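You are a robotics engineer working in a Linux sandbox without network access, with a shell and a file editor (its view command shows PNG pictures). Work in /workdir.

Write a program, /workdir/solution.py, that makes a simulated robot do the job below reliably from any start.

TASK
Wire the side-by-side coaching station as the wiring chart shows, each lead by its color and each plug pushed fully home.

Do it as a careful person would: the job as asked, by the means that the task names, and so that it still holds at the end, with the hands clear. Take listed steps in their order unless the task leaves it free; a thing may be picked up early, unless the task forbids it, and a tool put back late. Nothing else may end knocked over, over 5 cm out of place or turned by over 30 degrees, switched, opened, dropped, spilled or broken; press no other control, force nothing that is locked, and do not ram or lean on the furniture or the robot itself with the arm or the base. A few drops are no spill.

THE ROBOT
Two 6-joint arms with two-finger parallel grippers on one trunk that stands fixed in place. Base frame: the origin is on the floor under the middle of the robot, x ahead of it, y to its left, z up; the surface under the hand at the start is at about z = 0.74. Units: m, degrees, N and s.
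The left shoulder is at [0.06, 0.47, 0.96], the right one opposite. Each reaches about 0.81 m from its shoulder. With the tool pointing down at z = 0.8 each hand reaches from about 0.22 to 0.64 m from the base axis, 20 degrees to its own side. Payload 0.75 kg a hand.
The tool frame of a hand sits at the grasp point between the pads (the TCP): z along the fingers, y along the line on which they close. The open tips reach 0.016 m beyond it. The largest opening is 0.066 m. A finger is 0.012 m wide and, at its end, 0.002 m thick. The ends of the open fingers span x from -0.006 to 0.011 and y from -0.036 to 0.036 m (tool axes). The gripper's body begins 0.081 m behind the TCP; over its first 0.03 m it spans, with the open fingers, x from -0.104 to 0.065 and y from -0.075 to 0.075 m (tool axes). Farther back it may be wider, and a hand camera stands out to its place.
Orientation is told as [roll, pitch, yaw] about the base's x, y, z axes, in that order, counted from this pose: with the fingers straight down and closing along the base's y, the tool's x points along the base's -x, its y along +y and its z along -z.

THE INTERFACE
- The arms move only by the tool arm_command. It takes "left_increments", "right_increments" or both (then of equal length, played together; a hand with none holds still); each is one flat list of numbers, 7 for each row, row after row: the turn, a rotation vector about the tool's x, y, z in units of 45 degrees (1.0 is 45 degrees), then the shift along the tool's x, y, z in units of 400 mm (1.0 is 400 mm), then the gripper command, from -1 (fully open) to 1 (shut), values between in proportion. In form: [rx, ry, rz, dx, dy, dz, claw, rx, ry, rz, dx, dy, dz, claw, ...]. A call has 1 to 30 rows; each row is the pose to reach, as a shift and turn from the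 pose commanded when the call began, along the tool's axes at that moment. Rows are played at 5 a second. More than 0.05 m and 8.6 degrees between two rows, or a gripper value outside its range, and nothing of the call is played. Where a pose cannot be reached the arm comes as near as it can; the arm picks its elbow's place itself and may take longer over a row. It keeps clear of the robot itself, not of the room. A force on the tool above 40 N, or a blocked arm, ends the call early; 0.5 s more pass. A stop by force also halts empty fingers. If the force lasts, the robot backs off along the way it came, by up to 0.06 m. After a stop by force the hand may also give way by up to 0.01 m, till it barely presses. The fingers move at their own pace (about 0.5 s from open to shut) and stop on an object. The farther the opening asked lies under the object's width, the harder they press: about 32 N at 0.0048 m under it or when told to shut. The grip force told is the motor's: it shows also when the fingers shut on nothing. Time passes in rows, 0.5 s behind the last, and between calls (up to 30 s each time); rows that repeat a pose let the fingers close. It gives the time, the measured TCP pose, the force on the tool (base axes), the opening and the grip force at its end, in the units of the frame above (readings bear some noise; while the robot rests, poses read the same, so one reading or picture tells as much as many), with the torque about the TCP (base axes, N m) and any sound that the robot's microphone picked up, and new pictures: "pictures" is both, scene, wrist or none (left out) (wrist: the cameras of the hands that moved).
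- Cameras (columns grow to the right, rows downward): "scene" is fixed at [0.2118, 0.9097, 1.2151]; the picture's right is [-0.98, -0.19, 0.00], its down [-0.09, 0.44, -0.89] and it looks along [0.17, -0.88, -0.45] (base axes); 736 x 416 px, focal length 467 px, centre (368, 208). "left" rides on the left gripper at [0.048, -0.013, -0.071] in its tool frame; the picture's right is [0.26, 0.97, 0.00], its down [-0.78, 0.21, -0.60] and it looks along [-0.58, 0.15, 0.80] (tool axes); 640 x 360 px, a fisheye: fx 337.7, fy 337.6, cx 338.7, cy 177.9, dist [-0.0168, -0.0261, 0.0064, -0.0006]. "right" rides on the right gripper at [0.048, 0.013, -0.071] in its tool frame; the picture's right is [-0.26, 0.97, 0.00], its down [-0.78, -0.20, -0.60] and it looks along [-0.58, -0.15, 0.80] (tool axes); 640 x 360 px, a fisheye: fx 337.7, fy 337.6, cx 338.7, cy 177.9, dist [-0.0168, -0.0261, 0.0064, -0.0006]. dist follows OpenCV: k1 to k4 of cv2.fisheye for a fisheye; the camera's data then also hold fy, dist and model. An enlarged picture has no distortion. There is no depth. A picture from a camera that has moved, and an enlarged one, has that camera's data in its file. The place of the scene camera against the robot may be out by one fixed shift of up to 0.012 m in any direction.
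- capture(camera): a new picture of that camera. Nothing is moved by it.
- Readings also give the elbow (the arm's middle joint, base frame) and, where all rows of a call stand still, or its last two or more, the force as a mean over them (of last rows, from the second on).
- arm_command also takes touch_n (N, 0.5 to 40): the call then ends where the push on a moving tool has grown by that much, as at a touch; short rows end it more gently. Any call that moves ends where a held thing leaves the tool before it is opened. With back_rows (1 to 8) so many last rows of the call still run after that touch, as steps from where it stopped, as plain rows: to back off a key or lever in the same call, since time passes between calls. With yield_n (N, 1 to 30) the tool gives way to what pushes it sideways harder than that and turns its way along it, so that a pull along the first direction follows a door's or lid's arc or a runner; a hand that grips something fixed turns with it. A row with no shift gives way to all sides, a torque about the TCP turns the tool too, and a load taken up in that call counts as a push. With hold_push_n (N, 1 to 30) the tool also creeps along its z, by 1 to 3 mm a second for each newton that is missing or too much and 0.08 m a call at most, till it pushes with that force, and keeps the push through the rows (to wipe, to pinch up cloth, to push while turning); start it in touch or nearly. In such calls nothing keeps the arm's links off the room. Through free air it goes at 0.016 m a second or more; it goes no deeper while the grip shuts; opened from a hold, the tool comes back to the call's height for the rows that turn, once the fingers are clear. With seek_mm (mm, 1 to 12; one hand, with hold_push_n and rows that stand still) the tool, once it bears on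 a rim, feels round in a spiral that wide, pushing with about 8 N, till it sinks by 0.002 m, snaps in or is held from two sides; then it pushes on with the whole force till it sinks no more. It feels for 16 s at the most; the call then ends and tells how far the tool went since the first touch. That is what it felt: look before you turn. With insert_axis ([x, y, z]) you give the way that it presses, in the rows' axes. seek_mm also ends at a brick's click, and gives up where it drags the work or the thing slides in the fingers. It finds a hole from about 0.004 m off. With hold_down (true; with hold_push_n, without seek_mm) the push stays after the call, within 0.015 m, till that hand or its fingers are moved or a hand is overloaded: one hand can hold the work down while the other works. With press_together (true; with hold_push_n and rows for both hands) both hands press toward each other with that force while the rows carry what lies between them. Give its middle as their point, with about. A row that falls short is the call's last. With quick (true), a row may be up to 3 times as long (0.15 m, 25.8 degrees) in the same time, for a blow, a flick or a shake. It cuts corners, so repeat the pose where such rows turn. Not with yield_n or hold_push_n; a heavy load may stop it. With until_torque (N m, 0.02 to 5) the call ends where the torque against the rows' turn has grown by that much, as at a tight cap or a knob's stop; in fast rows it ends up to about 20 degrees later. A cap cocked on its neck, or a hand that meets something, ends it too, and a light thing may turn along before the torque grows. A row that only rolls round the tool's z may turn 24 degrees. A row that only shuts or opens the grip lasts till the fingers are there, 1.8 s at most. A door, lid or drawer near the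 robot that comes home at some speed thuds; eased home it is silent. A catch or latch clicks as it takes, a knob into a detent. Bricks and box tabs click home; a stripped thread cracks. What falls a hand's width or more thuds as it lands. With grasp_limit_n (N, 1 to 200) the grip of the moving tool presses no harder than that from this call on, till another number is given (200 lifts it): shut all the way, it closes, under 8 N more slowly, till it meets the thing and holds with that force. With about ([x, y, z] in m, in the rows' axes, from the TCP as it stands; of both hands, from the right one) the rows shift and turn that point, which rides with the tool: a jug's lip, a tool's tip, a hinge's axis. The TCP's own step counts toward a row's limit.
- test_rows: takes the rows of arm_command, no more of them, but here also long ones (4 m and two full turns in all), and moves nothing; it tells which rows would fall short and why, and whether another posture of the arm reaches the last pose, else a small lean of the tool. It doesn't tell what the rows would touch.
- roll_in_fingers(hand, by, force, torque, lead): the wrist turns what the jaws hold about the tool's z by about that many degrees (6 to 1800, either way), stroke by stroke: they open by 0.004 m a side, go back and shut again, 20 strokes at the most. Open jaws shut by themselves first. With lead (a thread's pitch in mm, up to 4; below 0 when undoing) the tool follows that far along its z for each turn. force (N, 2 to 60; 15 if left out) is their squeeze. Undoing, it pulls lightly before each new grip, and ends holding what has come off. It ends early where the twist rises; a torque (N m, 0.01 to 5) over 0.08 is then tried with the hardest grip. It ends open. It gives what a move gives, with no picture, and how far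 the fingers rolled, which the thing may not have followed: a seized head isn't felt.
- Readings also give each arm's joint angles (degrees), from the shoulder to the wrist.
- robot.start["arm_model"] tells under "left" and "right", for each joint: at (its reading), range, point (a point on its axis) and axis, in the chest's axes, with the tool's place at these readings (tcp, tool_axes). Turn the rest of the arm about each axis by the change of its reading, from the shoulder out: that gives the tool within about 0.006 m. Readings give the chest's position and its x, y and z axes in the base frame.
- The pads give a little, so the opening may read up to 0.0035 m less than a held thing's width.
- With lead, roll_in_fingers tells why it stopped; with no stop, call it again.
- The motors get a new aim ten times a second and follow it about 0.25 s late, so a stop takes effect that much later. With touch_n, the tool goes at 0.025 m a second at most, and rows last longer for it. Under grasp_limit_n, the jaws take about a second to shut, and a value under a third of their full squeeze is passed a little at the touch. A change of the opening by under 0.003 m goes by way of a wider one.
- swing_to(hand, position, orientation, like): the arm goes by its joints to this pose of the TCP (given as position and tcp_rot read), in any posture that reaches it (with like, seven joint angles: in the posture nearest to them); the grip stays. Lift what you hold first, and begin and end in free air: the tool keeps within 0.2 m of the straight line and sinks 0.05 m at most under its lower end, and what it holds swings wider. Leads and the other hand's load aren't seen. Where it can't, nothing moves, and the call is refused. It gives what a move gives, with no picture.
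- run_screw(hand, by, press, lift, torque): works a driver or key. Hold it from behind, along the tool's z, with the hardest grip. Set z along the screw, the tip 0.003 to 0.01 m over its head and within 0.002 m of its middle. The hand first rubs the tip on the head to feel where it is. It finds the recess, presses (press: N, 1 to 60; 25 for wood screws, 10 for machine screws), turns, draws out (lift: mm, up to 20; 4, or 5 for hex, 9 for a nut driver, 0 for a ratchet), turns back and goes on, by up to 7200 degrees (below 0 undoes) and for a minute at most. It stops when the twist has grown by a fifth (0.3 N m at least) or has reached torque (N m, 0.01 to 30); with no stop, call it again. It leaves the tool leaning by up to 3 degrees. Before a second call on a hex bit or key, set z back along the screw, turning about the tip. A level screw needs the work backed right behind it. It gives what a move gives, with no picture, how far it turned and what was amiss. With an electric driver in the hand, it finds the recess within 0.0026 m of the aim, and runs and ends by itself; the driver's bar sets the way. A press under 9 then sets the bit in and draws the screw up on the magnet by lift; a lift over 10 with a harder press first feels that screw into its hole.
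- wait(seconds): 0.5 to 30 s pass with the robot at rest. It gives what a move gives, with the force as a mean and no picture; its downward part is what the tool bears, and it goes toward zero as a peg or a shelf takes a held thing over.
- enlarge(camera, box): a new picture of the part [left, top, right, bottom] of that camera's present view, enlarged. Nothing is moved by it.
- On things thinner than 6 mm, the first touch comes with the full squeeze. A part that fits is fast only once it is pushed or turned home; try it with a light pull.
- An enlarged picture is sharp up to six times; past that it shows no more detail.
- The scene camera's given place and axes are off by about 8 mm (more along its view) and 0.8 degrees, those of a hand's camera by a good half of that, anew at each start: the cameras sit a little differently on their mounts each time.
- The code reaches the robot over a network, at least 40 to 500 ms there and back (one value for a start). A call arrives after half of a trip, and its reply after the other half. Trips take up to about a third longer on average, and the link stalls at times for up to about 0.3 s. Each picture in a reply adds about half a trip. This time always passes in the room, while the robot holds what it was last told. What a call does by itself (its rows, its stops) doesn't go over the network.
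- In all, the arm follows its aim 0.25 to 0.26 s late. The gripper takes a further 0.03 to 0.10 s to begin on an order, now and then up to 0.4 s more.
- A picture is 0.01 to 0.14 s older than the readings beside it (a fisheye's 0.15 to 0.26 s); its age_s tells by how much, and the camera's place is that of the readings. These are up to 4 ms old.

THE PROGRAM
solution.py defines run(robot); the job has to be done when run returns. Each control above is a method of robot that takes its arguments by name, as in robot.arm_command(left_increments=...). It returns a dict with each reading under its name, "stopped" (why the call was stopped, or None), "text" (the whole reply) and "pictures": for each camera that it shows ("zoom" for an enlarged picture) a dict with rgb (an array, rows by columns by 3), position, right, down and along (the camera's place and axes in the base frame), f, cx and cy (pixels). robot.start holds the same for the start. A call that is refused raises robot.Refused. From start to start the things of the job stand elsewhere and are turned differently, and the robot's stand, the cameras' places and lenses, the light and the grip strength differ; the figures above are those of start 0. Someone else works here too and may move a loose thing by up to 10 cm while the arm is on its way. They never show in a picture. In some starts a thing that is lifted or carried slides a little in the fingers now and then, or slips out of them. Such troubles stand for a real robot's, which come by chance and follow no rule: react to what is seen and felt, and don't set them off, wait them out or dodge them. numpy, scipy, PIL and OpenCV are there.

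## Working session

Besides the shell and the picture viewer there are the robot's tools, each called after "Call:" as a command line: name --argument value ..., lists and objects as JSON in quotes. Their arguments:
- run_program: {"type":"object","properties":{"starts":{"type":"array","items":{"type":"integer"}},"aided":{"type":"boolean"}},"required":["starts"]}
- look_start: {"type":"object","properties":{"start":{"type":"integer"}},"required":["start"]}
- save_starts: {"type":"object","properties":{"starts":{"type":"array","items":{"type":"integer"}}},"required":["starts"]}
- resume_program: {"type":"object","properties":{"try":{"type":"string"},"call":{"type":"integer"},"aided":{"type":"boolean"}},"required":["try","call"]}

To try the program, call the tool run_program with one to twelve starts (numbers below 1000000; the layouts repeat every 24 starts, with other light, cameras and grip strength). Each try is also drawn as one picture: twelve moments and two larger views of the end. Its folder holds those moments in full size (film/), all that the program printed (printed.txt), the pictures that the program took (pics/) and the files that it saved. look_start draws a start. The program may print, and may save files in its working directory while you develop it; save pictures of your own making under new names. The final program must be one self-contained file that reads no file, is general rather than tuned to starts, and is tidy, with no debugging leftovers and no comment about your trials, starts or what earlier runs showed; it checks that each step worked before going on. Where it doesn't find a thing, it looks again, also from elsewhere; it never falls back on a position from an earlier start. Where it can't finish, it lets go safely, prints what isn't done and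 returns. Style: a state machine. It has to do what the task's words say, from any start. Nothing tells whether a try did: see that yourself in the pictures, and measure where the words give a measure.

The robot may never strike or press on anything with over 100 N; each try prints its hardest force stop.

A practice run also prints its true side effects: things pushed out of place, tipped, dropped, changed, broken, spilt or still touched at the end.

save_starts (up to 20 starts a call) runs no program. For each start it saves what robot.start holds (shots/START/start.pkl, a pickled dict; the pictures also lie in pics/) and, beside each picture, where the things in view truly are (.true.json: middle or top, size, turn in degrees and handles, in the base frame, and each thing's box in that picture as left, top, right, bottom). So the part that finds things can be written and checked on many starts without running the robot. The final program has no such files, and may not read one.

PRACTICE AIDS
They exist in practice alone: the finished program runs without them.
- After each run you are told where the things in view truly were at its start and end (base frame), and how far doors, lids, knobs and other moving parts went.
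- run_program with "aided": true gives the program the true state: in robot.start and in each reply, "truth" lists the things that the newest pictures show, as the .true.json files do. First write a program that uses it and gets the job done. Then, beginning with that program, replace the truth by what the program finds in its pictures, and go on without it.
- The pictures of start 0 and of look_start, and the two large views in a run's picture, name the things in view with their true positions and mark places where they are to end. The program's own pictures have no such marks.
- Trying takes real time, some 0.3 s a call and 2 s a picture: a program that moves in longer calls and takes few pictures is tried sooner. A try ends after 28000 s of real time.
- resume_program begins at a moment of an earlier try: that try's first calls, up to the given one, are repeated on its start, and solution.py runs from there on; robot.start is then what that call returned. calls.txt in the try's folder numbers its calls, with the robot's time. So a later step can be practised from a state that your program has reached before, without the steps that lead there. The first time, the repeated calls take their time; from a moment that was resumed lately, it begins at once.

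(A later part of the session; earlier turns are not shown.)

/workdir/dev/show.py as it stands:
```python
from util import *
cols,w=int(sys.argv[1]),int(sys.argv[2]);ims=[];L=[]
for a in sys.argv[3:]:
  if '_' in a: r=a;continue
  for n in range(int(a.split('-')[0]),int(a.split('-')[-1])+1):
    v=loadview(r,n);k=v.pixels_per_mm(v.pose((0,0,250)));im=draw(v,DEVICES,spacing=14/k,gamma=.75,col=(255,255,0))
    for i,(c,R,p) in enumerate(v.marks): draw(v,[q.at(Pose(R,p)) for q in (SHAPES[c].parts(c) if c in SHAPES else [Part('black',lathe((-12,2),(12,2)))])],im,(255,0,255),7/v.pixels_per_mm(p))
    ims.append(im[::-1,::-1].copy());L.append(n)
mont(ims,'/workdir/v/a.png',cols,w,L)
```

Call:
run_program --starts '[96,98,99,101,102,103,105,106,108,110,111,115]'

```text
start 96: the program ran to its end; ended at 699 s after 311 calls; force stops 0; side effects: none; picture: runs/026_start96/film.png
truly, at the start (base frame, m): green lead middle [0.347, 0.335, 0.745]; green plug middle [0.285, 0.452, 0.746], turned 20.0 degrees; green plug middle [0.33, 0.469, 0.746], turned 20.0 degrees; black lead middle [0.317, -0.029, 0.743]; black plug middle [0.319, 0.103, 0.746], turned -6.0 degrees; black plug middle [0.367, 0.098, 0.746], turned -6.0 degrees; white lead middle [0.388, -0.444, 0.742]; white plug middle [0.37, -0.313, 0.745], turned -3.0 degrees; white plug middle [0.418, -0.315, 0.745], turned -3.0 degrees; yellow lead middle [0.276, 0.208, 0.743]; yellow plug middle [0.273, 0.343, 0.746], turned -9.0 degrees; yellow plug middle [0.32, 0.335, 0.746], turned -9.0 degrees; red lead middle [0.353, -0.101, 0.749]; red plug middle [0.35, -0.021, 0.746], turned 2.0 degrees; red plug middle [0.398, -0.019, 0.746], turned 2.0 degrees; blue lead middle [0.338,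 -0.366, 0.746]
truly, at the end (base frame, m): green lead middle [0.402, 0.216, 0.768]; green plug middle [0.469, 0.355, 0.768], turned -89.0 degrees; green plug middle [0.469, 0.175, 0.768], turned -90.0 degrees; black lead middle [0.372, -0.037, 0.755]; black plug middle [0.468, 0.055, 0.768], turned -90.0 degrees; black plug middle [0.468, -0.035, 0.769], turned -90.0 degrees; white lead middle [0.338, -0.283, 0.752]; white plug middle [0.466, -0.241, 0.768], turned -90.0 degrees; white plug middle [0.466, -0.315, 0.768], turned -90.0 degrees; yellow lead middle [0.362, 0.172, 0.757]; yellow plug middle [0.469, 0.26, 0.768], turned -90.0 degrees; yellow plug middle [0.469, 0.135, 0.768], turned -90.0 degrees; red lead middle [0.393, -0.042, 0.759]; red plug middle [0.469, 0.095, 0.768], turned -90.0 degrees; red plug middle [0.469, -0.199, 0.768], turned -91.0 degrees; blue lead middle [0.353, -0.23, 0.757]
All plugs are home.

start 98: the program ran to its end; ended at 748 s after 339 calls; force stops 0; side effects: none; picture: runs/026_start98/film.png
truly, at the start (base frame, m): green lead middle [0.261, 0.278, 0.742]; green plug middle [0.29, 0.41, 0.746], turned -23.0 degrees; green plug middle [0.334, 0.391, 0.746], turned -23.0 degrees; black lead middle [0.358, -0.03, 0.743]; black plug middle [0.311, 0.096, 0.746], turned 10.0 degrees; black plug middle [0.358, 0.104, 0.746], turned 10.0 degrees; white lead middle [0.262, -0.327, 0.742]; white plug middle [0.274, -0.195, 0.745], turned -15.0 degrees; white plug middle [0.32, -0.207, 0.745], turned -15.0 degrees; yellow lead middle [0.269, 0.132, 0.743]; yellow plug middle [0.273, 0.266, 0.746], turned -11.0 degrees; yellow plug middle [0.322, 0.257, 0.746], turned -13.0 degrees; red lead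 middle [0.489, -0.123, 0.743]; red plug middle [0.44, -0.006, 0.746], turned 24.0 degrees; red plug middle [0.483, 0.014, 0.746], turned 24.0 degrees; blue lead middle [0.402, -0.232, 0.743]
truly, at the end (base frame, m): green lead middle [0.399, 0.239, 0.755]; green plug middle [0.519, 0.355, 0.768], turned -89.0 degrees; green plug middle [0.519, 0.175, 0.768], turned -90.0 degrees; black lead middle [0.388, 0.007, 0.753]; black plug middle [0.518, 0.054, 0.768], turned -90.0 degrees; black plug middle [0.518, -0.035, 0.768], turned -90.0 degrees; white lead middle [0.387, -0.283, 0.753]; white plug middle [0.516, -0.241, 0.768], turned -90.0 degrees; white plug middle [0.516, -0.315, 0.768], turned -90.0 degrees; yellow lead middle [0.389, 0.201, 0.754]; yellow plug middle [0.519, 0.26, 0.768], turned -90.0 degrees; yellow plug middle [0.519, 0.135, 0.768], turned -90.0 degrees; red lead middle [0.449, -0.096, 0.757]; red plug middle [0.519, 0.094, 0.768], turned -89.0 degrees; red plug middle [0.519, -0.199, 0.768], turned -90.0 degrees; blue lead middle [0.426, -0.221, 0.755]
All plugs are home.

start 99: the program ran to its end; ended at 673 s after 317 calls; force stops 0; side effects: none; picture: runs/026_start99/film.png
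truly, at the start (base frame, m): green lead middle [0.349, 0.452, 0.743]; green plug middle [0.39, 0.58, 0.746], turned -28.0 degrees; green plug middle [0.433, 0.558, 0.746], turned -28.0 degrees; black lead middle [0.349, 0.007, 0.744]; black plug middle [0.279, 0.126, 0.746], turned 19.0 degrees; black plug middle [0.327, 0.136, 0.746], turned 22.0 degrees; white lead middle [0.277, -0.254, 0.742]; white plug middle [0.31, -0.126, 0.745], turned -25.0 degrees; white plug middle [0.353, -0.146, 0.745], turned -25.0 degrees; yellow lead middle [0.505, 0.433, 0.743]; yellow plug middle [0.51, 0.535, 0.746], turned 26.0 degrees; red lead middle [0.38, -0.038, 0.748]; red plug middle [0.397, 0.094, 0.746], turned -10.0 degrees; red plug middle [0.437, 0.085, 0.746], turned -17.0 degrees; blue lead middle [0.396, -0.217, 0.743]; blue plug middle [0.438, -0.09, 0.746], turned -29.0 degrees
truly, at the end (base frame, m): green lead middle [0.393, 0.362, 0.752]; green plug middle [0.519, 0.455, 0.767], turned -91.0 degrees; green plug middle [0.519, 0.275, 0.768], turned -90.0 degrees; black lead middle [0.46, 0.084, 0.78]; black plug middle [0.518, 0.155, 0.767], turned -90.0 degrees; black plug middle [0.519, 0.065, 0.768], turned -90.0 degrees; white lead middle [0.388, -0.185, 0.752]; white plug middle [0.516, -0.141, 0.768], turned -90.0 degrees; white plug middle [0.516, -0.215, 0.768], turned -90.0 degrees; yellow lead middle [0.408, 0.334, 0.75]; yellow plug middle [0.519, 0.36, 0.768], turned -90.0 degrees; red lead middle [0.461, 0.048, 0.778]; red plug middle [0.519, 0.195, 0.768], turned -90.0 degrees; red plug middle [0.519, -0.099, 0.768], turned -91.0 degrees; blue lead middle [0.402, -0.13, 0.753]; blue plug middle [0.518, -0.005, 0.768], turned -90.0 degrees
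All plugs are home.

start 101: the program ran to its end; ended at 618 s after 299 calls; force stops 0; side effects: none; picture: runs/026_start101/film.png
truly, at the start (base frame, m): green lead middle [0.286, 0.235, 0.744]; green plug middle [0.245, 0.365, 0.746], turned 7.0 degrees; green plug middle [0.293, 0.369, 0.746], turned 8.0 degrees; black lead middle [0.288, 0.024, 0.743]; black plug middle [0.247, 0.151, 0.746], turned 8.0 degrees; black plug middle [0.295, 0.159, 0.747], turned 7.0 degrees; white lead middle [0.293, -0.276, 0.742]; white plug middle [0.234, -0.157, 0.745], turned 16.0 degrees; white plug middle [0.281, -0.144, 0.745], turned 16.0 degrees; yellow lead middle [0.321, 0.325, 0.743]; yellow plug middle [0.327, 0.46, 0.746], turned -12.0 degrees; yellow plug middle [0.373, 0.45, 0.746], turned -13.0 degrees; red lead middle [0.381, -0.055, 0.743]; red plug middle [0.363, 0.062, 0.746], turned 23.0 degrees; red plug middle [0.407, 0.08, 0.746], turned 23.0 degrees; blue lead middle [0.383, -0.262, 0.743]
truly, at the end (base frame, m): green lead middle [0.343, 0.363, 0.753]; green plug middle [0.469, 0.455, 0.768], turned -90.0 degrees; green plug middle [0.469, 0.275, 0.768], turned -90.0 degrees; black lead middle [0.373, 0.054, 0.752]; black plug middle [0.468, 0.155, 0.768], turned -90.0 degrees; black plug middle [0.468, 0.065, 0.768], turned -90.0 degrees; white lead middle [0.346, -0.188, 0.754]; white plug middle [0.466, -0.141, 0.768], turned -90.0 degrees; white plug middle [0.466, -0.215, 0.768], turned -91.0 degrees; yellow lead middle [0.34, 0.294, 0.751]; yellow plug middle [0.469, 0.36, 0.768], turned -90.0 degrees; yellow plug middle [0.469, 0.235, 0.768], turned -90.0 degrees; red lead middle [0.392, 0.045, 0.759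]; red plug middle [0.469, 0.195, 0.768], turned -90.0 degrees; red plug middle [0.469, -0.099, 0.768], turned -90.0 degrees; blue lead middle [0.353, -0.134, 0.752]
All plugs are home.

start 102: the program ran to its end; ended at 651 s after 354 calls; force stops 1, the hardest at 40 N; side effects: none; picture: runs/026_start102/film.png
truly, at the start (base frame, m): green lead middle [0.442, 0.394, 0.743]; green plug middle [0.43, 0.501, 0.746], turned 32.0 degrees; green plug middle [0.471, 0.526, 0.746], turned 32.0 degrees; black lead middle [0.374, -0.109, 0.743]; black plug middle [0.37, -0.011, 0.746], turned 24.0 degrees; black plug middle [0.414, 0.009, 0.746], turned 24.0 degrees; white lead middle [0.352, -0.339, 0.742]; white plug middle [0.342, -0.207, 0.745], turned -6.0 degrees; white plug middle [0.389, -0.212, 0.745], turned -6.0 degrees; yellow lead middle [0.53, 0.249, 0.743]; yellow plug middle [0.458, 0.36, 0.746], turned 28.0 degrees; yellow plug middle [0.5, 0.383, 0.746], turned 28.0 degrees; red lead middle [0.524, -0.051, 0.743]; red plug middle [0.502, 0.082, 0.746], turned -1.0 degrees; red plug middle [0.55, 0.081, 0.746], turned -1.0 degrees; blue lead middle [0.511, -0.276, 0.743]
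truly, at the end (base frame, m): green lead middle [0.449, 0.337, 0.753]; green plug middle [0.569, 0.405, 0.768], turned -90.0 degrees; green plug middle [0.569, 0.225, 0.768], turned -90.0 degrees; black lead middle [0.495, 0.122, 0.759]; black plug middle [0.569, 0.104, 0.768], turned -90.0 degrees; black plug middle [0.568, 0.015, 0.768], turned -91.0 degrees; white lead middle [0.437, -0.232, 0.753]; white plug middle [0.566, -0.191, 0.768], turned -90.0 degrees; white plug middle [0.566, -0.265, 0.768], turned -90.0 degrees; yellow lead middle [0.44, 0.253, 0.751]; yellow plug middle [0.569, 0.31, 0.768], turned -90.0 degrees; yellow plug middle [0.569, 0.185, 0.768], turned -90.0 degrees; red lead middle [0.487, -0.002, 0.754]; red plug middle [0.569, -0.149, 0.768], turned -91.0 degrees; red plug middle [0.569, 0.145, 0.768], turned -89.0 degrees; blue lead middle [0.466, -0.193, 0.754]
All plugs are home.

start 103: the program ran to its end; ended at 595 s after 333 calls; force stops 0; side effects: none; picture: runs/026_start103/film.png
truly, at the start (base frame, m): green lead middle [0.347, 0.289, 0.743]; green plug middle [0.321, 0.418, 0.746], turned 3.0 degrees; green plug middle [0.366, 0.425, 0.746], turned -4.0 degrees; black lead middle [0.343, -0.049, 0.743]; black plug middle [0.307, 0.055, 0.746], turned 31.0 degrees; black plug middle [0.348, 0.08, 0.746], turned 31.0 degrees; white lead middle [0.286, -0.274, 0.742]; white plug middle [0.306, -0.143, 0.745], turned -19.0 degrees; white plug middle [0.352, -0.159, 0.745], turned -19.0 degrees; yellow lead middle [0.391, 0.283, 0.744]; yellow plug middle [0.42, 0.418, 0.746], turned -16.0 degrees; yellow plug middle [0.46, 0.395, 0.746], turned -22.0 degrees; red lead middle [0.495,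 0.062, 0.743]; red plug middle [0.449, 0.184, 0.746], turned 19.0 degrees; red plug middle [0.495, 0.199, 0.746], turned 19.0 degrees; blue lead middle [0.424, -0.261, 0.743]
truly, at the end (base frame, m): green lead middle [0.393, 0.362, 0.752]; green plug middle [0.519, 0.455, 0.768], turned -90.0 degrees; green plug middle [0.519, 0.275, 0.768], turned -90.0 degrees; black lead middle [0.403, 0.144, 0.753]; black plug middle [0.518, 0.155, 0.768], turned -90.0 degrees; black plug middle [0.519, 0.065, 0.768], turned -90.0 degrees; white lead middle [0.389, -0.19, 0.752]; white plug middle [0.516, -0.141, 0.767], turned -90.0 degrees; white plug middle [0.516, -0.215, 0.768], turned -90.0 degrees; yellow lead middle [0.389, 0.294, 0.751]; yellow plug middle [0.519, 0.36, 0.768], turned -90.0 degrees; yellow plug middle [0.519, 0.235, 0.768], turned -90.0 degrees; red lead middle [0.438, 0.048, 0.756]; red plug middle [0.519, -0.099, 0.768], turned -91.0 degrees; red plug middle [0.519, 0.195, 0.768], turned -90.0 degrees; blue lead middle [0.403, -0.134, 0.751]
All plugs are home.

start 105: the program ran to its end; ended at 751 s after 382 calls; force stops 0; side effects: none; picture: runs/026_start105/film.png
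truly, at the start (base frame, m): green lead middle [0.361, 0.228, 0.745]; green plug middle [0.295, 0.334, 0.746], turned 14.0 degrees; green plug middle [0.339, 0.371, 0.746], turned 14.0 degrees; black lead middle [0.33, -0.128, 0.743]; black plug middle [0.31, 0.003, 0.746], turned 3.0 degrees; black plug middle [0.358, 0.005, 0.746], turned 3.0 degrees; white lead middle [0.364, -0.359, 0.742]; white plug middle [0.367, -0.227, 0.745], turned -12.0 degrees; white plug middle [0.414, -0.237, 0.745], turned -12.0 degrees; yellow lead middle [0.381, 0.268, 0.743]; yellow plug middle [0.39, 0.404, 0.746], turned -12.0 degrees; yellow plug middle [0.435, 0.391, 0.746], turned -9.0 degrees; red lead middle [0.415, 0.003, 0.743]; red plug middle [0.44, 0.136, 0.746], turned -21.0 degrees; red plug middle [0.485, 0.119, 0.746], turned -21.0 degrees; blue lead middle [0.483, -0.26, 0.743]
truly, at the end (base frame, m): green lead middle [0.393, 0.313, 0.753]; green plug middle [0.519, 0.405, 0.768], turned -90.0 degrees; green plug middle [0.519, 0.225, 0.768], turned -90.0 degrees; black lead middle [0.389, 0.073, 0.752]; black plug middle [0.519, 0.105, 0.768], turned -90.0 degrees; black plug middle [0.518, 0.015, 0.768], turned -90.0 degrees; white lead middle [0.388, -0.22, 0.751]; white plug middle [0.516, -0.191, 0.767], turned -90.0 degrees; white plug middle [0.516, -0.265, 0.768], turned -90.0 degrees; yellow lead middle [0.389, 0.249, 0.752]; yellow plug middle [0.519, 0.31, 0.768], turned -90.0 degrees; yellow plug middle [0.519, 0.185, 0.768], turned -90.0 degrees; red lead middle [0.411, -0.003, 0.753]; red plug middle [0.519, 0.145, 0.768], turned -90.0 degrees; red plug middle [0.519, -0.149, 0.768], turned -91.0 degrees; blue lead middle [0.413, -0.175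, 0.76]
All plugs are home.

start 106: the program ran to its end; ended at 733 s after 379 calls; force stops 2, the hardest at 40 N; side effects: none; picture: runs/026_start106/film.png
truly, at the start (base frame, m): green lead middle [0.393, 0.238, 0.746]; green plug middle [0.321, 0.344, 0.746], turned -143.0 degrees; green plug middle [0.371, 0.371, 0.746], turned -170.0 degrees; black lead middle [0.363, -0.04, 0.745]; black plug middle [0.332, 0.09, 0.746], turned 4.0 degrees; black plug middle [0.38, 0.093, 0.746], turned 4.0 degrees; white lead middle [0.393, -0.276, 0.743]; white plug middle [0.336, -0.157, 0.745], turned 15.0 degrees; white plug middle [0.382, -0.144, 0.745], turned 15.0 degrees; yellow lead middle [0.444, 0.267, 0.743]; yellow plug middle [0.445, 0.402, 0.746], turned -12.0 degrees; yellow plug middle [0.49, 0.394, 0.746], turned -6.0 degrees; red lead middle [0.41, -0.09, 0.743]; red plug middle [0.459, 0.036, 0.746], turned -32.0 degrees; red plug middle [0.5, 0.011, 0.746], turned -32.0 degrees; blue lead middle [0.515, -0.34, 0.743]
truly, at the end (base frame, m): green lead middle [0.458, 0.304, 0.759]; green plug middle [0.569, 0.405, 0.768], turned 90.0 degrees; green plug middle [0.569, 0.225, 0.768], turned 90.0 degrees; black lead middle [0.439, 0.063, 0.753]; black plug middle [0.568, 0.104, 0.767], turned -90.0 degrees; black plug middle [0.568, 0.014, 0.768], turned -90.0 degrees; white lead middle [0.437, -0.234, 0.754]; white plug middle [0.566, -0.191, 0.768], turned -90.0 degrees; white plug middle [0.566, -0.265, 0.768], turned -90.0 degrees; yellow lead middle [0.447, 0.28, 0.752]; yellow plug middle [0.569, 0.31, 0.768], turned -90.0 degrees; yellow plug middle [0.569, 0.185, 0.768], turned -90.0 degrees; red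 lead middle [0.461, -0.003, 0.754]; red plug middle [0.569, 0.145, 0.768], turned -90.0 degrees; red plug middle [0.569, -0.149, 0.768], turned -90.0 degrees; blue lead middle [0.453, -0.184, 0.752]
All plugs are home.

start 108: the program ran to its end; ended at 610 s after 318 calls; force stops 0; side effects: none; picture: runs/026_start108/film.png
truly, at the start (base frame, m): green lead middle [0.407, 0.171, 0.743]; green plug middle [0.376, 0.302, 0.746], turned 3.0 degrees; green plug middle [0.423, 0.305, 0.746], turned 3.0 degrees; black lead middle [0.262, -0.122, 0.742]; black plug middle [0.286, 0.011, 0.746], turned -21.0 degrees; black plug middle [0.331, -0.006, 0.746], turned -21.0 degrees; white lead middle [0.305, -0.397, 0.742]; white plug middle [0.312, -0.265, 0.745], turned -13.0 degrees; white plug middle [0.359, -0.276, 0.745], turned -13.0 degrees; yellow lead middle [0.407, 0.288, 0.743]; yellow plug middle [0.402, 0.426, 0.746], turned -34.0 degrees; yellow plug middle [0.442, 0.399, 0.746], turned -34.0 degrees; red lead middle [0.461, -0.113, 0.743]; red plug middle [0.392, 0.003, 0.746], turned 21.0 degrees; red plug middle [0.437, 0.02, 0.746], turned 21.0 degrees; blue lead middle [0.424, -0.378, 0.743]
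truly, at the end (base frame, m): green lead middle [0.393, 0.263, 0.753]; green plug middle [0.519, 0.355, 0.768], turned -90.0 degrees; green plug middle [0.519, 0.175, 0.768], turned -90.0 degrees; black lead middle [0.388, 0.006, 0.754]; black plug middle [0.519, 0.054, 0.768], turned -90.0 degrees; black plug middle [0.518, -0.035, 0.768], turned -90.0 degrees; white lead middle [0.397, -0.3, 0.752]; white plug middle [0.516, -0.241, 0.767], turned -90.0 degrees; white plug middle [0.516, -0.315, 0.768], turned -90.0 degrees; yellow lead middle [0.401, 0.159, 0.752]; yellow plug middle [0.519, 0.26, 0.768], turned -90.0 degrees; yellow plug middle [0.519, 0.135, 0.768], turned -90.0 degrees; red lead middle [0.467, -0.058, 0.768]; red plug middle [0.519, 0.095, 0.768], turned -90.0 degrees; red plug middle [0.519, -0.199, 0.768], turned -90.0 degrees; blue lead middle [0.401, -0.235, 0.755]
All plugs are home.

start 110: the program ran to its end; ended at 624 s after 320 calls; force stops 0; side effects: none; picture: runs/026_start110/film.png
truly, at the start (base frame, m): green lead middle [0.31, 0.301, 0.743]; green plug middle [0.293, 0.435, 0.746], turned -3.0 degrees; green plug middle [0.341, 0.432, 0.746], turned -3.0 degrees; black lead middle [0.295, -0.124, 0.743]; black plug middle [0.277, 0.01, 0.746], turned -2.0 degrees; black plug middle [0.325, 0.007, 0.746], turned -2.0 degrees; white lead middle [0.302, -0.382, 0.742]; white plug middle [0.287, -0.25, 0.745], turned -4.0 degrees; white plug middle [0.335, -0.253, 0.745], turned -4.0 degrees; yellow lead middle [0.441, 0.164, 0.743]; yellow plug middle [0.418, 0.271, 0.746], turned 34.0 degrees; yellow plug middle [0.457, 0.298, 0.746], turned 34.0 degrees; red lead middle [0.433, -0.068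, 0.743]; red plug middle [0.397, 0.045, 0.746], turned 28.0 degrees; red plug middle [0.439, 0.068, 0.746], turned 28.0 degrees; blue lead middle [0.445, -0.316, 0.743]
truly, at the end (base frame, m): green lead middle [0.446, 0.234, 0.756]; green plug middle [0.519, 0.355, 0.768], turned -90.0 degrees; green plug middle [0.519, 0.175, 0.768], turned -90.0 degrees; black lead middle [0.388, 0.006, 0.753]; black plug middle [0.518, 0.055, 0.768], turned -91.0 degrees; black plug middle [0.518, -0.035, 0.768], turned -90.0 degrees; white lead middle [0.388, -0.267, 0.754]; white plug middle [0.516, -0.241, 0.768], turned -90.0 degrees; white plug middle [0.516, -0.315, 0.769], turned -91.0 degrees; yellow lead middle [0.394, 0.208, 0.751]; yellow plug middle [0.519, 0.26, 0.768], turned -90.0 degrees; yellow plug middle [0.519, 0.135, 0.768], turned -90.0 degrees; red lead middle [0.413, -0.051, 0.753]; red plug middle [0.519, 0.095, 0.768], turned -89.0 degrees; red plug middle [0.519, -0.199, 0.768], turned -90.0 degrees; blue lead middle [0.405, -0.238, 0.752]
All plugs are home.

start 111: the program ran to its end; ended at 1538 s after 687 calls; force stops 0; side effects: none; picture: runs/026_start111/film.png
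truly, at the start (base frame, m): green lead middle [0.319, 0.135, 0.743]; green plug middle [0.287, 0.246, 0.746], turned -1.0 degrees; green plug middle [0.334, 0.245, 0.746], turned -1.0 degrees; black lead middle [0.325, -0.087, 0.743]; black plug middle [0.277, 0.039, 0.746], turned 10.0 degrees; black plug middle [0.325, 0.048, 0.746], turned 10.0 degrees; white lead middle [0.269, -0.358, 0.754]; white plug middle [0.26, -0.227, 0.748], turned -18.0 degrees; white plug middle [0.325, -0.238, 0.748], turned -109.0 degrees; yellow lead middle [0.439, 0.129, 0.743]; yellow plug middle [0.409, 0.257, 0.746], turned 2.0 degrees; yellow plug middle [0.457, 0.259, 0.746], turned 2.0 degrees; red lead middle [0.416, -0.105, 0.743]; red plug middle [0.423, 0.03, 0.746], turned -13.0 degrees; red plug middle [0.47, 0.019, 0.746], turned -13.0 degrees; blue lead middle [0.322, -0.362, 0.745]
truly, at the end (base frame, m): green lead middle [0.45, 0.212, 0.766]; green plug middle [0.519, 0.355, 0.768], turned -90.0 degrees; green plug middle [0.519, 0.175, 0.768], turned -90.0 degrees; black lead middle [0.388, 0.003, 0.754]; black plug middle [0.518, 0.055, 0.768], turned -91.0 degrees; black plug middle [0.518, -0.035, 0.769], turned -91.0 degrees; white lead middle [0.278, -0.246, 0.682]; white plug middle [0.244, -0.256, 0.482], turned 9.0 degrees; white plug middle [0.427, -0.19, 0.755], turned 99.0 degrees; yellow lead middle [0.449, 0.164, 0.769]; yellow plug middle [0.519, 0.26, 0.768], turned -90.0 degrees; yellow plug middle [0.519, 0.135, 0.768], turned -90.0 degrees; red lead middle [0.413, -0.058, 0.751]; red plug middle [0.519, 0.095, 0.768], turned -89.0 degrees; red plug middle [0.519, -0.199, 0.768], turned -90.0 degrees; blue lead middle [0.405, -0.236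, 0.754]
Not done, or not seen done: green lead into trainee amplifier LINE, yellow lead into coach amplifier LINE, green lead into splitter TRAINEE, yellow lead into splitter COACH, red lead into splitter RECORD, black lead into splitter PHONE, black lead into console AUDIO, blue lead into console NET, red lead into recorder INPUT, white lead into recorder USB, white lead into hub USB, blue lead into hub VOICE

start 115: the program ran to its end; ended at 578 s after 310 calls; force stops 0; side effects: none; picture: runs/026_start115/film.png
truly, at the start (base frame, m): green lead middle [0.404, 0.288, 0.743]; green plug middle [0.351, 0.401, 0.746], turned 31.0 degrees; green plug middle [0.392, 0.426, 0.746], turned 31.0 degrees; black lead middle [0.324, -0.02, 0.743]; black plug middle [0.328, 0.115, 0.746], turned -12.0 degrees; black plug middle [0.375, 0.105, 0.746], turned -12.0 degrees; white lead middle [0.493, -0.375, 0.742]; white plug middle [0.472, -0.244, 0.745], turned -2.0 degrees; white plug middle [0.52, -0.245, 0.745], turned -2.0 degrees; yellow lead middle [0.449, 0.176, 0.743]; yellow plug middle [0.47, 0.313, 0.746], turned -32.0 degrees; yellow plug middle [0.511, 0.288, 0.746], turned -32.0 degrees; red lead middle [0.475, -0.084, 0.743]; red plug middle [0.482, 0.051, 0.746], turned -13.0 degrees; red plug middle [0.529, 0.04, 0.746], turned -13.0 degrees; blue lead middle [0.408, -0.272, 0.743]
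truly, at the end (base frame, m): green lead middle [0.51, 0.294, 0.754]; green plug middle [0.569, 0.405, 0.768], turned -90.0 degrees; green plug middle [0.569, 0.225, 0.768], turned -90.0 degrees; black lead middle [0.45, 0.041, 0.755]; black plug middle [0.568, 0.105, 0.768], turned -90.0 degrees; black plug middle [0.568, 0.015, 0.769], turned -91.0 degrees; white lead middle [0.438, -0.229, 0.751]; white plug middle [0.567, -0.191, 0.768], turned -90.0 degrees; white plug middle [0.567, -0.265, 0.768], turned -90.0 degrees; yellow lead middle [0.442, 0.229, 0.753]; yellow plug middle [0.569, 0.31, 0.768], turned -90.0 degrees; yellow plug middle [0.569, 0.185, 0.768], turned -90.0 degrees; red lead middle [0.463, -0.007, 0.751]; red plug middle [0.569, 0.145, 0.768], turned -89.0 degrees; red plug middle [0.569, -0.149, 0.768], turned -90.0 degrees; blue lead middle [0.453, -0.18, 0.753]
All plugs are home.
```

```bash
cd /workdir; for s in 96 98 99 101 102 103 105 106 108 110 115; do echo "-- $s"; grep -E "haul|pop|!!|40 N|pull_out" runs/026_start$s/log.txt | cut -c1-130 | uniq -f1 -c; done; grep -E "== (take|insert|haul|put_)|!!|plug white|order|cord |grasp [lr]" runs/026_start111/log.txt | sed -E 's/ +/ /g' | cut -c1-150 | awk '$1<900' | grep -v "== choose"
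```

```text
-- 96
      1  276.9 !! it does not lie as it seemed to
      1  359.2 !! it is not where it was seen
-- 98
      1  623.9 !! it does not lie as it seemed to
-- 99
      1  160.0 !! the plug is not fully home
-- 101
      1  342.4 !! it does not lie as it seemed to
-- 102
      1  220.7   #118 r [-15.7 -93.5  39.7] F [-5.6 -6.4  3.4] gap 13.9 {'hold_push_n': 19, 'seek_mm': 1.5, 'insert_axis': [-0.86090158956
-- 103
-- 105
      2  103.8 !! something else is between the fingers
      1  133.8 !! a plug cannot be gripped where it lies
      1  525.2 !! it is not where it was seen
      1  538.8 !! a plug cannot be gripped where it lies
      1  707.3 !! the plug is not fully home
-- 106
      1  157.8   #79 r [-15.1 -93.2  39.7] F [-6.6 -5.9  3.9] gap 13.8 {'hold_push_n': 19, 'seek_mm': 1.5, 'insert_axis': [-0.857856750339
      1  280.2   #142 l [-258.5  310.8   19.3] F [-0.8 -0.9  7.9] gap 10.4  stopped in row 1 (left hand): the force on the tool passed its
      1  525.2 !! a finger came down on something
      1  535.3 !! a plug cannot be gripped where it lies
      1  693.4 !! the plug is not fully home
-- 108
      1  417.2 !! a finger came down on something
-- 110
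      2  241.2 !! it is not where it was seen
-- 115
 78.0 order green:243 yellow:103 red:131 black:722 blue:196 white:240
 78.0 grasp left [-72.72 267.79 6. ] 92.32 lean 22.0 roll 0.0 False -2.14
 88.2 == take yellow splitter COACH 0
 106.2 == insert yellow splitter COACH 0
 114.3 order green:243 yellow:-125 red:131 black:722 blue:196 white:240
 118.8 grasp left [-119.67 276.01 6. ] 103.53 lean 22.0 roll 0.0 False -2.02
 127.4 == take yellow coach amplifier LINE 0
 145.4 == insert yellow coach amplifier LINE 0
 154.9 order green:247 red:131 black:722 blue:196 white:240
 154.9 grasp right [-60.28 28.5 6. ] 77.17 lean 22.0 roll 0.0 False -1.87
 154.9 == approach red recorder INPUT 0
 163.1 !! it does not lie as it seemed to
 163.1 order green:247 red:-24 black:685 blue:196 white:240
 163.1 grasp right [-61.69 15.82 6. ] 79.58 lean 22.0 roll 0.0 False -2.51
 163.1 == approach red recorder INPUT 0.25
 166.0 == take red recorder INPUT 0.25
 172.2 == lift red recorder INPUT 0.25
 174.3 == carry red recorder INPUT 0.25
 179.7 == align red recorder INPUT 0.25
 182.9 == insert red recorder INPUT 0.25
 187.1 == let_go red recorder INPUT 0.25
 190.1 order green:247 red:-91 black:635 blue:196 white:240
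 190.1 == search red recorder INPUT 0.25
 197.0 grasp right [-108.7 -43.63 6. ] 67.14 lean 22.0 roll 0.0 False 1.04
 206.4 == take red splitter RECORD 0.25
 214.3 == put_down red splitter RECORD 0.25
 222.4 order green:247 red:-91 black:627 blue:196 white:240
 227.2 grasp left [-149.1 19.26 6. ] 64.91 lean 22.0 roll -12.0 False -1.09
 237.1 == take red splitter RECORD 0.65
 245.3 !! the fingers shut on nothing
 248.3 order green:247 red:-91 black:606 blue:196 white:240
 254.4 grasp left [-149.22 18.45 6. ] 62.98 lean 22.0 roll -12.0 False 4.56
 261.6 == take red splitter RECORD 1.65
 278.9 == insert red splitter RECORD 1.65
 286.9 order green:247 black:613 blue:196 white:240
 286.9 grasp right [ -95.52 -254.02 6.5 ] 48.81 lean 16.0 roll 0.0 False -0.87
 294.3 !! it does not lie as it seemed to
 294.3 order green:247 black:613 blue:46 white:241
 294.3 grasp right [ -96.3 -253.35 6.5 ] 22.12 lean 16.0 roll 0.0 False -0.92
 299.0 == take blue hub VOICE 0.25
 313.4 == insert blue hub VOICE 0.25
 321.0 order green:247 black:268 blue:-100 white:165
 325.2 grasp right [-141.13 -205.05 6.5 ] -18.5 lean 22.0 roll 0.0 False 0.16
 331.4 == take blue console NET 0.25
 352.4 == insert blue console NET 0.25
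 359.2 order green:247 black:268 white:165
 367.0 plug white [-167.33 -83.57 8. ] 56.65 0.78 -90.0 over:red
 370.5 plug white [-165.79 -82.53 8. ] 54.73 0.61 -90.0 over:red
 400.7 plug white [-167.32 -83.4 8. ] 56.66 0.66 -90.0 over:red
 410.2 plug white [-167.32 -84.52 8. ] 56.47 0.56 -90.0
 410.2 grasp right [-167.33 -83.57 8. ] 56.65 lean 22.0 roll 0.0 False 2.09
 410.2 == approach white recorder USB 0
 421.0 plug white [-166.15 -82.96 8. ] 55.06 0.75 -90.0 over:red
 421.0 == take white recorder USB 0
 427.5 == lift white recorder USB 0
 429.4 !! the plug is not held by its sides
 429.4 == put_down white recorder USB 1.0
 435.9 == let_go white recorder USB 1.4
 439.9 order green:246 black:288 white:15
 439.9 == search white recorder USB 1.4
 444.4 plug white [ -99.83 -172.75 5. ] 23.77 0.45 0.0 over:black
 454.5 plug white [-106.07 -174.06 5. ] 23.33 0.55 0.0
 454.5 plug white [-122.12 -171. 8. ] 56.78 0.4 -90.0
 458.0 plug white [ -99.29 -173.99 5. ] 33.67 0.45 0.0
 461.4 plug white [-100.14 -174.26 5. ] 29.88 0.48 0.0
 472.5 plug white [-106.37 -177.02 5. ] 29.83 0.59 0.0
 492.0 plug white [-102.44 -177.03 5. ] 33.84 0.6 0.0
 492.0 grasp right [-102.44 -177.03 5. ] 33.84 lean 16.0 roll 0.0 False -0.95
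 496.6 plug white [ -99.97 -177.89 8. ] 52.18 0.42 -90.0
 496.6 !! it does not lie as it seemed to
 496.6 order green:246 black:268 white:-18
 501.8 plug white [ -99.36 -173.08 5. ] 26.55 0.45 0.0
 506.6 plug white [-101.2 -177.56 5. ] 39.8 0.58 0.0
 511.7 plug white [-100.36 -174.21 5. ] 32.09 0.44 0.0
 515.5 plug white [-100.19 -174.46 5. ] 30.03 0.47 0.0
 527.7 plug white [-106.97 -176.82 5. ] 29.26 0.51 0.0
 527.7 plug white [-119.49 -175.78 8. ] 49.61 0.42 -90.0
 535.0 plug white [ -99.7 -173.93 5. ] 30.12 0.48 0.0
 535.0 grasp right [ -99.7 -173.93 5. ] 30.12 lean 22.0 roll 0.0 False 0.53
 535.0 == approach white recorder USB 1.65
 540.0 !! it does not lie as it seemed to
 540.0 order green:246 black:269 white:-2
 540.0 == search white recorder USB 1.9
 546.1 plug white [-100.04 -173.39 5. ] 26.38 0.43 0.0
 550.6 plug white [ -98.76 -176.63 5. ] 42.78 0.49 0.0
 556.4 plug white [-106.18 -174.34 5. ] 22.38 0.56 0.0
 564.3 plug white [ -95.21 -171.73 5. ] 34.63 0.39 0.0 over:black
 568.4 plug white [ -99.72 -177.53 5. ] 42.55 0.55 0.0
 576.8 plug white [-102.55 -176.37 5. ] 31.88 0.6 0.0
 580.6 plug white [ -94.45 -170.75 5. ] 31.65 0.4 0.0 over:black
 580.6 grasp right [ -94.45 -170.75 5. ] 31.65 lean 22.0 roll 0.0 False -0.03
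 580.6 == approach white recorder USB 1.9
 585.1 plug white [ -97.33 -173.66 5. ] 59.32 0.4 0.0
 585.1 !! it does not lie as it seemed to
 585.1 order green:233 black:256 white:-17
 585.1 == search white recorder USB 2.15
 590.7 plug white [ -98.77 -175.65 5. ] 41.78 0.49 0.0
 601.0 plug white [ -99.74 -177.31 5. ] 41.78 0.52 0.0 over:black
 615.7 plug white [-107.14 -173.36 5. ] 20.44 0.54 0.0
 633.8 plug white [-102.69 -177.19 5. ] 33.67 0.58 0.0
 638.3 grasp right [-102.69 -177.19 5. ] 33.67 lean 16.0 roll 0.0 False -1.23
 638.3 == approach white recorder USB 2.15
 641.7 plug white [ -99.81 -178.14 8. ] 52.35 0.43 -90.0
 641.7 !! it does not lie as it seemed to
 641.7 order green:236 black:270 white:-10
 641.7 == search white recorder USB 2.4
 646.3 plug white [ -98.52 -175.47 5. ] 41.56 0.48 0.0
 656.5 plug white [ -99.92 -177.19 5. ] 42.11 0.52 0.0 over:black
 682.7 plug white [-103.8 -173.66 5. ] 22.72 0.59 0.0 over:black
 698.2 plug white [-101.04 -177.68 8. ] 52.86 0.4 -90.0
 698.2 !! a plug is out of sight
 702.7 cord right [-143.28 -191.56 2. ] -168.02 lean 22.0 roll 12.0 True Tow(end=array([-196.47, -203.42, 2. ]), length=435.0, least=40.0)
 710.8 !! it is not where it was seen
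 710.8 order green:236 black:168 white:-9
 718.5 plug white [-103.41 -173.42 5. ] 22.69 0.54 0.0 over:black
 722.3 plug white [-101.04 -176.71 5. ] 37.44 0.57 0.0
 726.3 plug white [ -95.63 -171.91 5. ] 34.7 0.4 0.0 over:black
 730.2 plug white [ -99.3 -176.21 5. ] 41.79 0.5 0.0
 735.1 plug white [-107.96 -175.28 5. ] 25.51 0.55 0.0
 735.1 plug white [-131.21 -181.24 8. ] -153.76 0.42 -90.0
 738.9 plug white [ -98.38 -173.73 5. ] 34.87 0.42 0.0
 741.9 plug white [ -99.96 -173.9 5. ] 31.66 0.49 0.0
 752.4 plug white [-107.45 -176.44 5. ] 30.22 0.61 0.0
 752.4 plug white [-121.13 -174.86 5. ] 52.06 0.39 0.0
 752.4 grasp right [-107.45 -176.44 5. ] 30.22 lean 16.0 roll 12.0 False -0.03
 758.4 plug white [-101.03 -175.91 8. ] 48.93 0.39 -90.0
 758.4 !! it does not lie as it seemed to
 758.4 order green:244 black:168 white:-28
 764.7 plug white [-103.13 -173.58 5. ] 23.54 0.54 0.0
 768.5 plug white [-101. -176.67 5. ] 38.16 0.55 0.0 over:black
 772.1 plug white [ -94.85 -171.23 5. ] 34.27 0.4 0.0 over:black
 775.7 plug white [ -99.59 -176.48 5. ] 42.0 0.51 0.0
 784.5 plug white [-102.54 -175.05 5. ] 27.5 0.57 0.0
 788.1 plug white [ -94.23 -170.98 5. ] 33.2 0.42 0.0 over:black
 792.5 plug white [-100.07 -177.86 5. ] 42.59 0.54 0.0
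 801.4 grasp right [-100.07 -177.86 5. ] 42.59 lean 16.0 roll 0.0 False -0.89
 810.7 plug white [ -96.03 -173.87 5. ] 43.69 0.44 0.0
 810.7 !! it does not lie as it seemed to
 810.7 order green:296 black:168 white:-18
 816.5 plug white [-103.13 -173.7 5. ] 23.09 0.54 0.0
 820.4 plug white [-101.06 -176.83 5. ] 37.94 0.57 0.0
 823.9 plug white [ -94.37 -171.31 5. ] 34.22 0.41 0.0 over:black
 827.5 plug white [ -99.33 -176.39 5. ] 41.14 0.52 0.0
 832.7 plug white [-107.83 -175.68 5. ] 24.66 0.55 0.0
 832.7 plug white [-131.5 -181.74 8. ] -153.09 0.42 -90.0
 836.3 plug white [ -98.46 -173.74 5. ] 35.27 0.41 0.0
 839.1 plug white [ -99.84 -173.86 5. ] 31.38 0.5 0.0
 849.5 plug white [-107.48 -176.8 5. ] 30.32 0.59 0.0
 849.5 plug white [-121.55 -174.91 5. ] 51.88 0.4 0.0
 849.5 grasp right [-107.48 -176.8 5. ] 30.32 lean 16.0 roll 12.0 False -0.04
 855.5 plug white [-100.18 -175.82 8. ] 51.94 0.4 -90.0
 855.5 !! it does not lie as it seemed to
 855.5 order green:267 black:168 white:-35
 862.1 plug white [-103.36 -173.46 5. ] 22.33 0.54 0.0 over:black
 866.1 plug white [-101.98 -177.05 5. ] 35.9 0.57 0.0
 869.6 plug white [ -95.64 -171.79 5. ] 35.23 0.4 0.0 over:black
 873.6 plug white [ -99.28 -176.19 5. ] 41.28 0.51 0.0
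 881.6 plug white [-116.53 -173.37 5. ] 50.92 0.42 0.0
 884.3 plug white [ -99.39 -173.85 5. ] 33.38 0.45 0.0
 888.2 plug white [ -99.96 -177.66 5. ] 42.99 0.55 0.0
 892.8 plug white [-100.28 -173.76 5. ] 27.99 0.45 0.0
 892.8 plug white [-125.86 -181.16 8. ] 49.55 0.4 -90.0
 892.8 grasp right [-100.28 -173.76 5. ] 27.99 lean 22.0 roll -12.0 False 1.75
```

View /workdir/runs/026_start111/film.png

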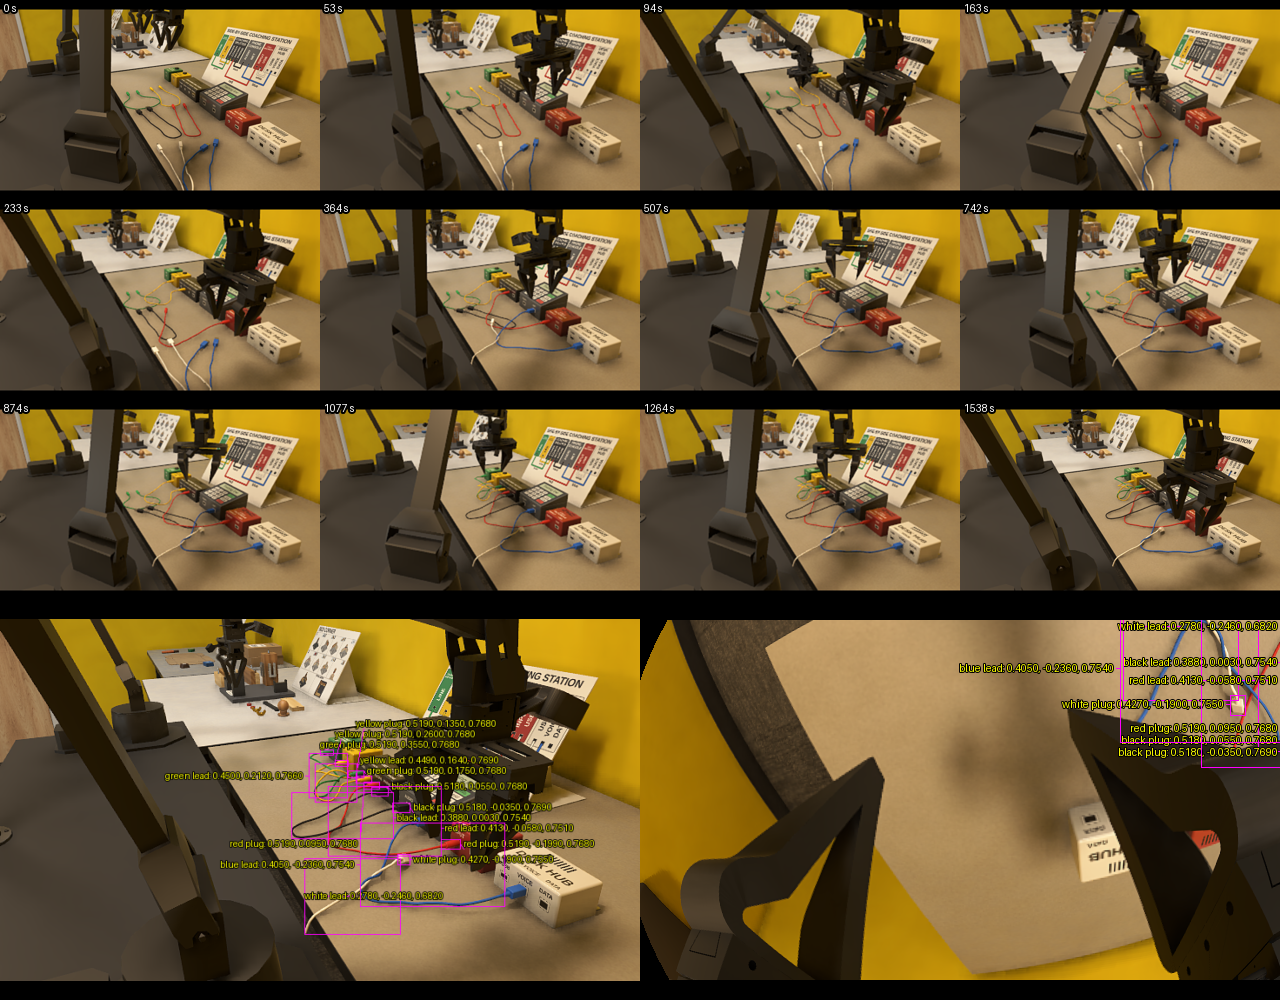

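```bash
cd /workdir; grep -E " view |== |!!|plug white|lying|close" runs/026_start111/log.txt | sed -E 's/ +/ /g; s/ drift.*//' | cut -c1-110 | awk '($1>60 && $1<80) || ($1>186 && $1<372) || ($1>492 && $1<497) || ($1>697 && $1<712)' | grep -v -E "== (choose|let_go|lift|carry|align)"; grep -E "== (take|insert|haul|put_)|!!|cord r|cord l" runs/026_start111/log.txt | sed -E 's/ +/ /g' | cut -c1-150 | awk '$1>=900'
```

```text
 67.3 #36 view 21 l f 475.5
 73.1 #38 view 22 l f 475.1
 78.0 #40 view 23 l f 473.3
 78.0 == approach yellow splitter COACH 0
 190.1 == search red recorder INPUT 0.25
 197.0 #96 view 35 l f 468.3
 197.0 == approach red splitter RECORD 0.25
 206.4 #99 view 36 r f 677.6
 206.4 lying 0.67 0.69 -0.17 0.0 4.95
 206.4 close 0.66
 206.4 == take red splitter RECORD 0.25
 214.3 #105 view 37 r f 709.9
 214.3 == put_down red splitter RECORD 0.25
 222.4 == search red splitter RECORD 0.65
 227.2 #111 view 38 r f 462.5
 227.2 == approach red splitter RECORD 0.65
 237.1 #114 view 39 l f 630.5
 237.1 lying 0.74 0.73 0.25 0.0 5.78
 237.1 close 0.74
 237.1 == take red splitter RECORD 0.65
 245.3 !! the fingers shut on nothing
 248.3 == search red splitter RECORD 1.65
 254.4 #125 view 40 l f 493.1
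 254.4 == approach red splitter RECORD 1.65
 261.6 #127 view 41 l f 668.1
 261.6 lying 0.73 0.72 -1.01 0.0 5.59
 261.6 close 0.73
 261.6 == take red splitter RECORD 1.65
 270.4 #134 view 42 l f 723.1
 275.4 #136 view 43 l f 687.1
 278.9 == insert red splitter RECORD 1.65
 286.9 == approach blue hub VOICE 0
 294.3 #145 view 44 r f 679.9
 294.3 lying 0.72 0.79 0.65 -1.06 5.04
 294.3 close 0.71
 294.3 !! it does not lie as it seemed to
 294.3 == approach blue hub VOICE 0.25
 299.0 #147 view 45 r f 680.2
 299.0 lying 0.78 0.81 1.92 -4.67 5.91
 299.0 close 0.77
 299.0 == take blue hub VOICE 0.25
 306.8 #153 view 46 r f 709.9
 310.0 #155 view 47 r f 663.8
 313.4 == insert blue hub VOICE 0.25
 321.0 == search blue hub VOICE 0.25
 325.2 #163 view 48 r f 465.5
 325.2 == approach blue console NET 0.25
 331.4 #165 view 49 r f 665.3
 331.4 lying 0.75 0.77 2.56 -1.01 7.18
 331.4 close 0.74
 331.4 == take blue console NET 0.25
 339.3 #171 view 50 r f 709.9
 342.8 #173 view 51 r f 656.5
 352.4 == insert blue console NET 0.25
 359.2 == search white console NET 0
 363.8 #187 view 52 r f 463.7
 367.0 #189 view 53 r f 461.1
 367.0 plug white [-167.33 -83.57 8. ] 56.65 0.78 -90.0 over:red
 370.5 #191 view 54 r f 464.5
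 370.5 plug white [-165.79 -82.53 8. ] 54.73 0.61 -90.0 over:red
 496.6 #240 view 71 r f 682.5
 496.6 plug white [ -99.97 -177.89 8. ] 52.18 0.42 -90.0
 496.6 lying 0.31 0.64 20.82 49.63 9.18
 496.6 close 0.71
 496.6 !! it does not lie as it seemed to
 496.6 == search white hub USB 1.65
 698.2 #324 view 110 r f 463.0
 698.2 plug white [-101.04 -177.68 8. ] 52.86 0.4 -90.0
 698.2 !! a plug is out of sight
 702.7 #326 view 111 r f 431.9
 702.7 == approach white None 2.9
 710.8 #328 view 112 r f 660.1
 710.8 close 0.11
 710.8 !! it is not where it was seen
 710.8 == search white None 3.15
 900.3 !! it does not lie as it seemed to
 911.6 == take black console AUDIO 0
 933.1 == insert black console AUDIO 0
 957.3 == take black splitter PHONE 0
 978.9 == insert black splitter PHONE 0
 991.5 == take green trainee amplifier LINE 0
1008.8 == insert green trainee amplifier LINE 0
1029.3 == take green splitter TRAINEE 0
1046.9 == insert green splitter TRAINEE 0
1101.9 !! it does not lie as it seemed to
1165.6 !! a plug is out of sight
1197.7 !! it is not where it was seen
1253.6 !! it is not where it was seen
1299.9 !! a plug cannot be gripped where it lies
1308.6 cord right [-127.86 -205.06 2. ] 10.48 lean 22.0 roll 0.0 False Tow(end=array([ -99.38, -177.65, 8. ]), length=45.0, least=40.0)
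1316.6 !! it is not where it was seen
1379.1 !! it does not lie as it seemed to
1436.5 !! it does not lie as it seemed to
1482.8 !! a plug is out of sight
```

```bash
cd /workdir/dev; python show.py 4 470 026_start111 19 20 35 38 40 48 53 62 71 111 112; grep -E "plug white|plug red" ../runs/026_start111/log.txt | head -8; grep -n -B3 -A8 "1308.6 cord" ../runs/026_start111/log.txt | cut -c1-140
```

```text
  57.6     plug red [-60.15  28.42   6.  ] 77.09 0.61 0.0
  57.6     plug red [-106.82   39.58    6.  ] 77.01 0.53 0.0
  67.3     plug red [-107.12   39.17    6.  ] 77.57 0.64 0.0
  67.3     plug red [-60.28  28.5    6.  ] 77.17 0.63 0.0
 163.1     plug red [-111.62   30.61    6.  ] 78.09 0.71 0.0
 163.1     plug red [-61.74  15.79   6.  ] 79.66 0.69 0.0
 166.0     plug red [-111.46   30.81    6.  ] 77.72 0.73 0.0
 166.0     plug red [-61.33  15.78   6.  ] 79.36 0.71 0.0
1880-1308.6       go [-0.22 -0.33 -0.11  0.27 -0.04 -0.47] [-0.98 -0.13 -2.75]
1881-1308.6   #585 view 211 r f 429.4 drift [0.22 0.12 0.26]
1882-1308.6     plug white [ -99.38 -177.65    8.  ] 50.61 0.44 -90.0
1883:1308.6 cord right [-127.86 -205.06    2.  ] 10.48 lean 22.0 roll 0.0 False Tow(end=array([ -99.38, -177.65,    8.  ]), length=45.0, lea
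1884-1308.6 == approach white None 5.9
1885-1316.6   #586 r [-142.9 -208.6   67.8] F [0.8 0.3 1.4] gap 44.0  
1886-1316.6       go [ 0.02  0.03 -0.1   0.02 -0.08  0.04] [-0.44 -0.86 -0.26]
1887-1316.6   #587 view 212 r f 679.9 drift [ 0.3  -0.17  0.51]
1888-1316.6 pose hover [-113.81 -204.18    1.99] [-0.    0.   -6.67]
1889-1316.6 close 0.26
1890-1316.6 !! it is not where it was seen
1891-1316.6 == choose white None 6.15
```

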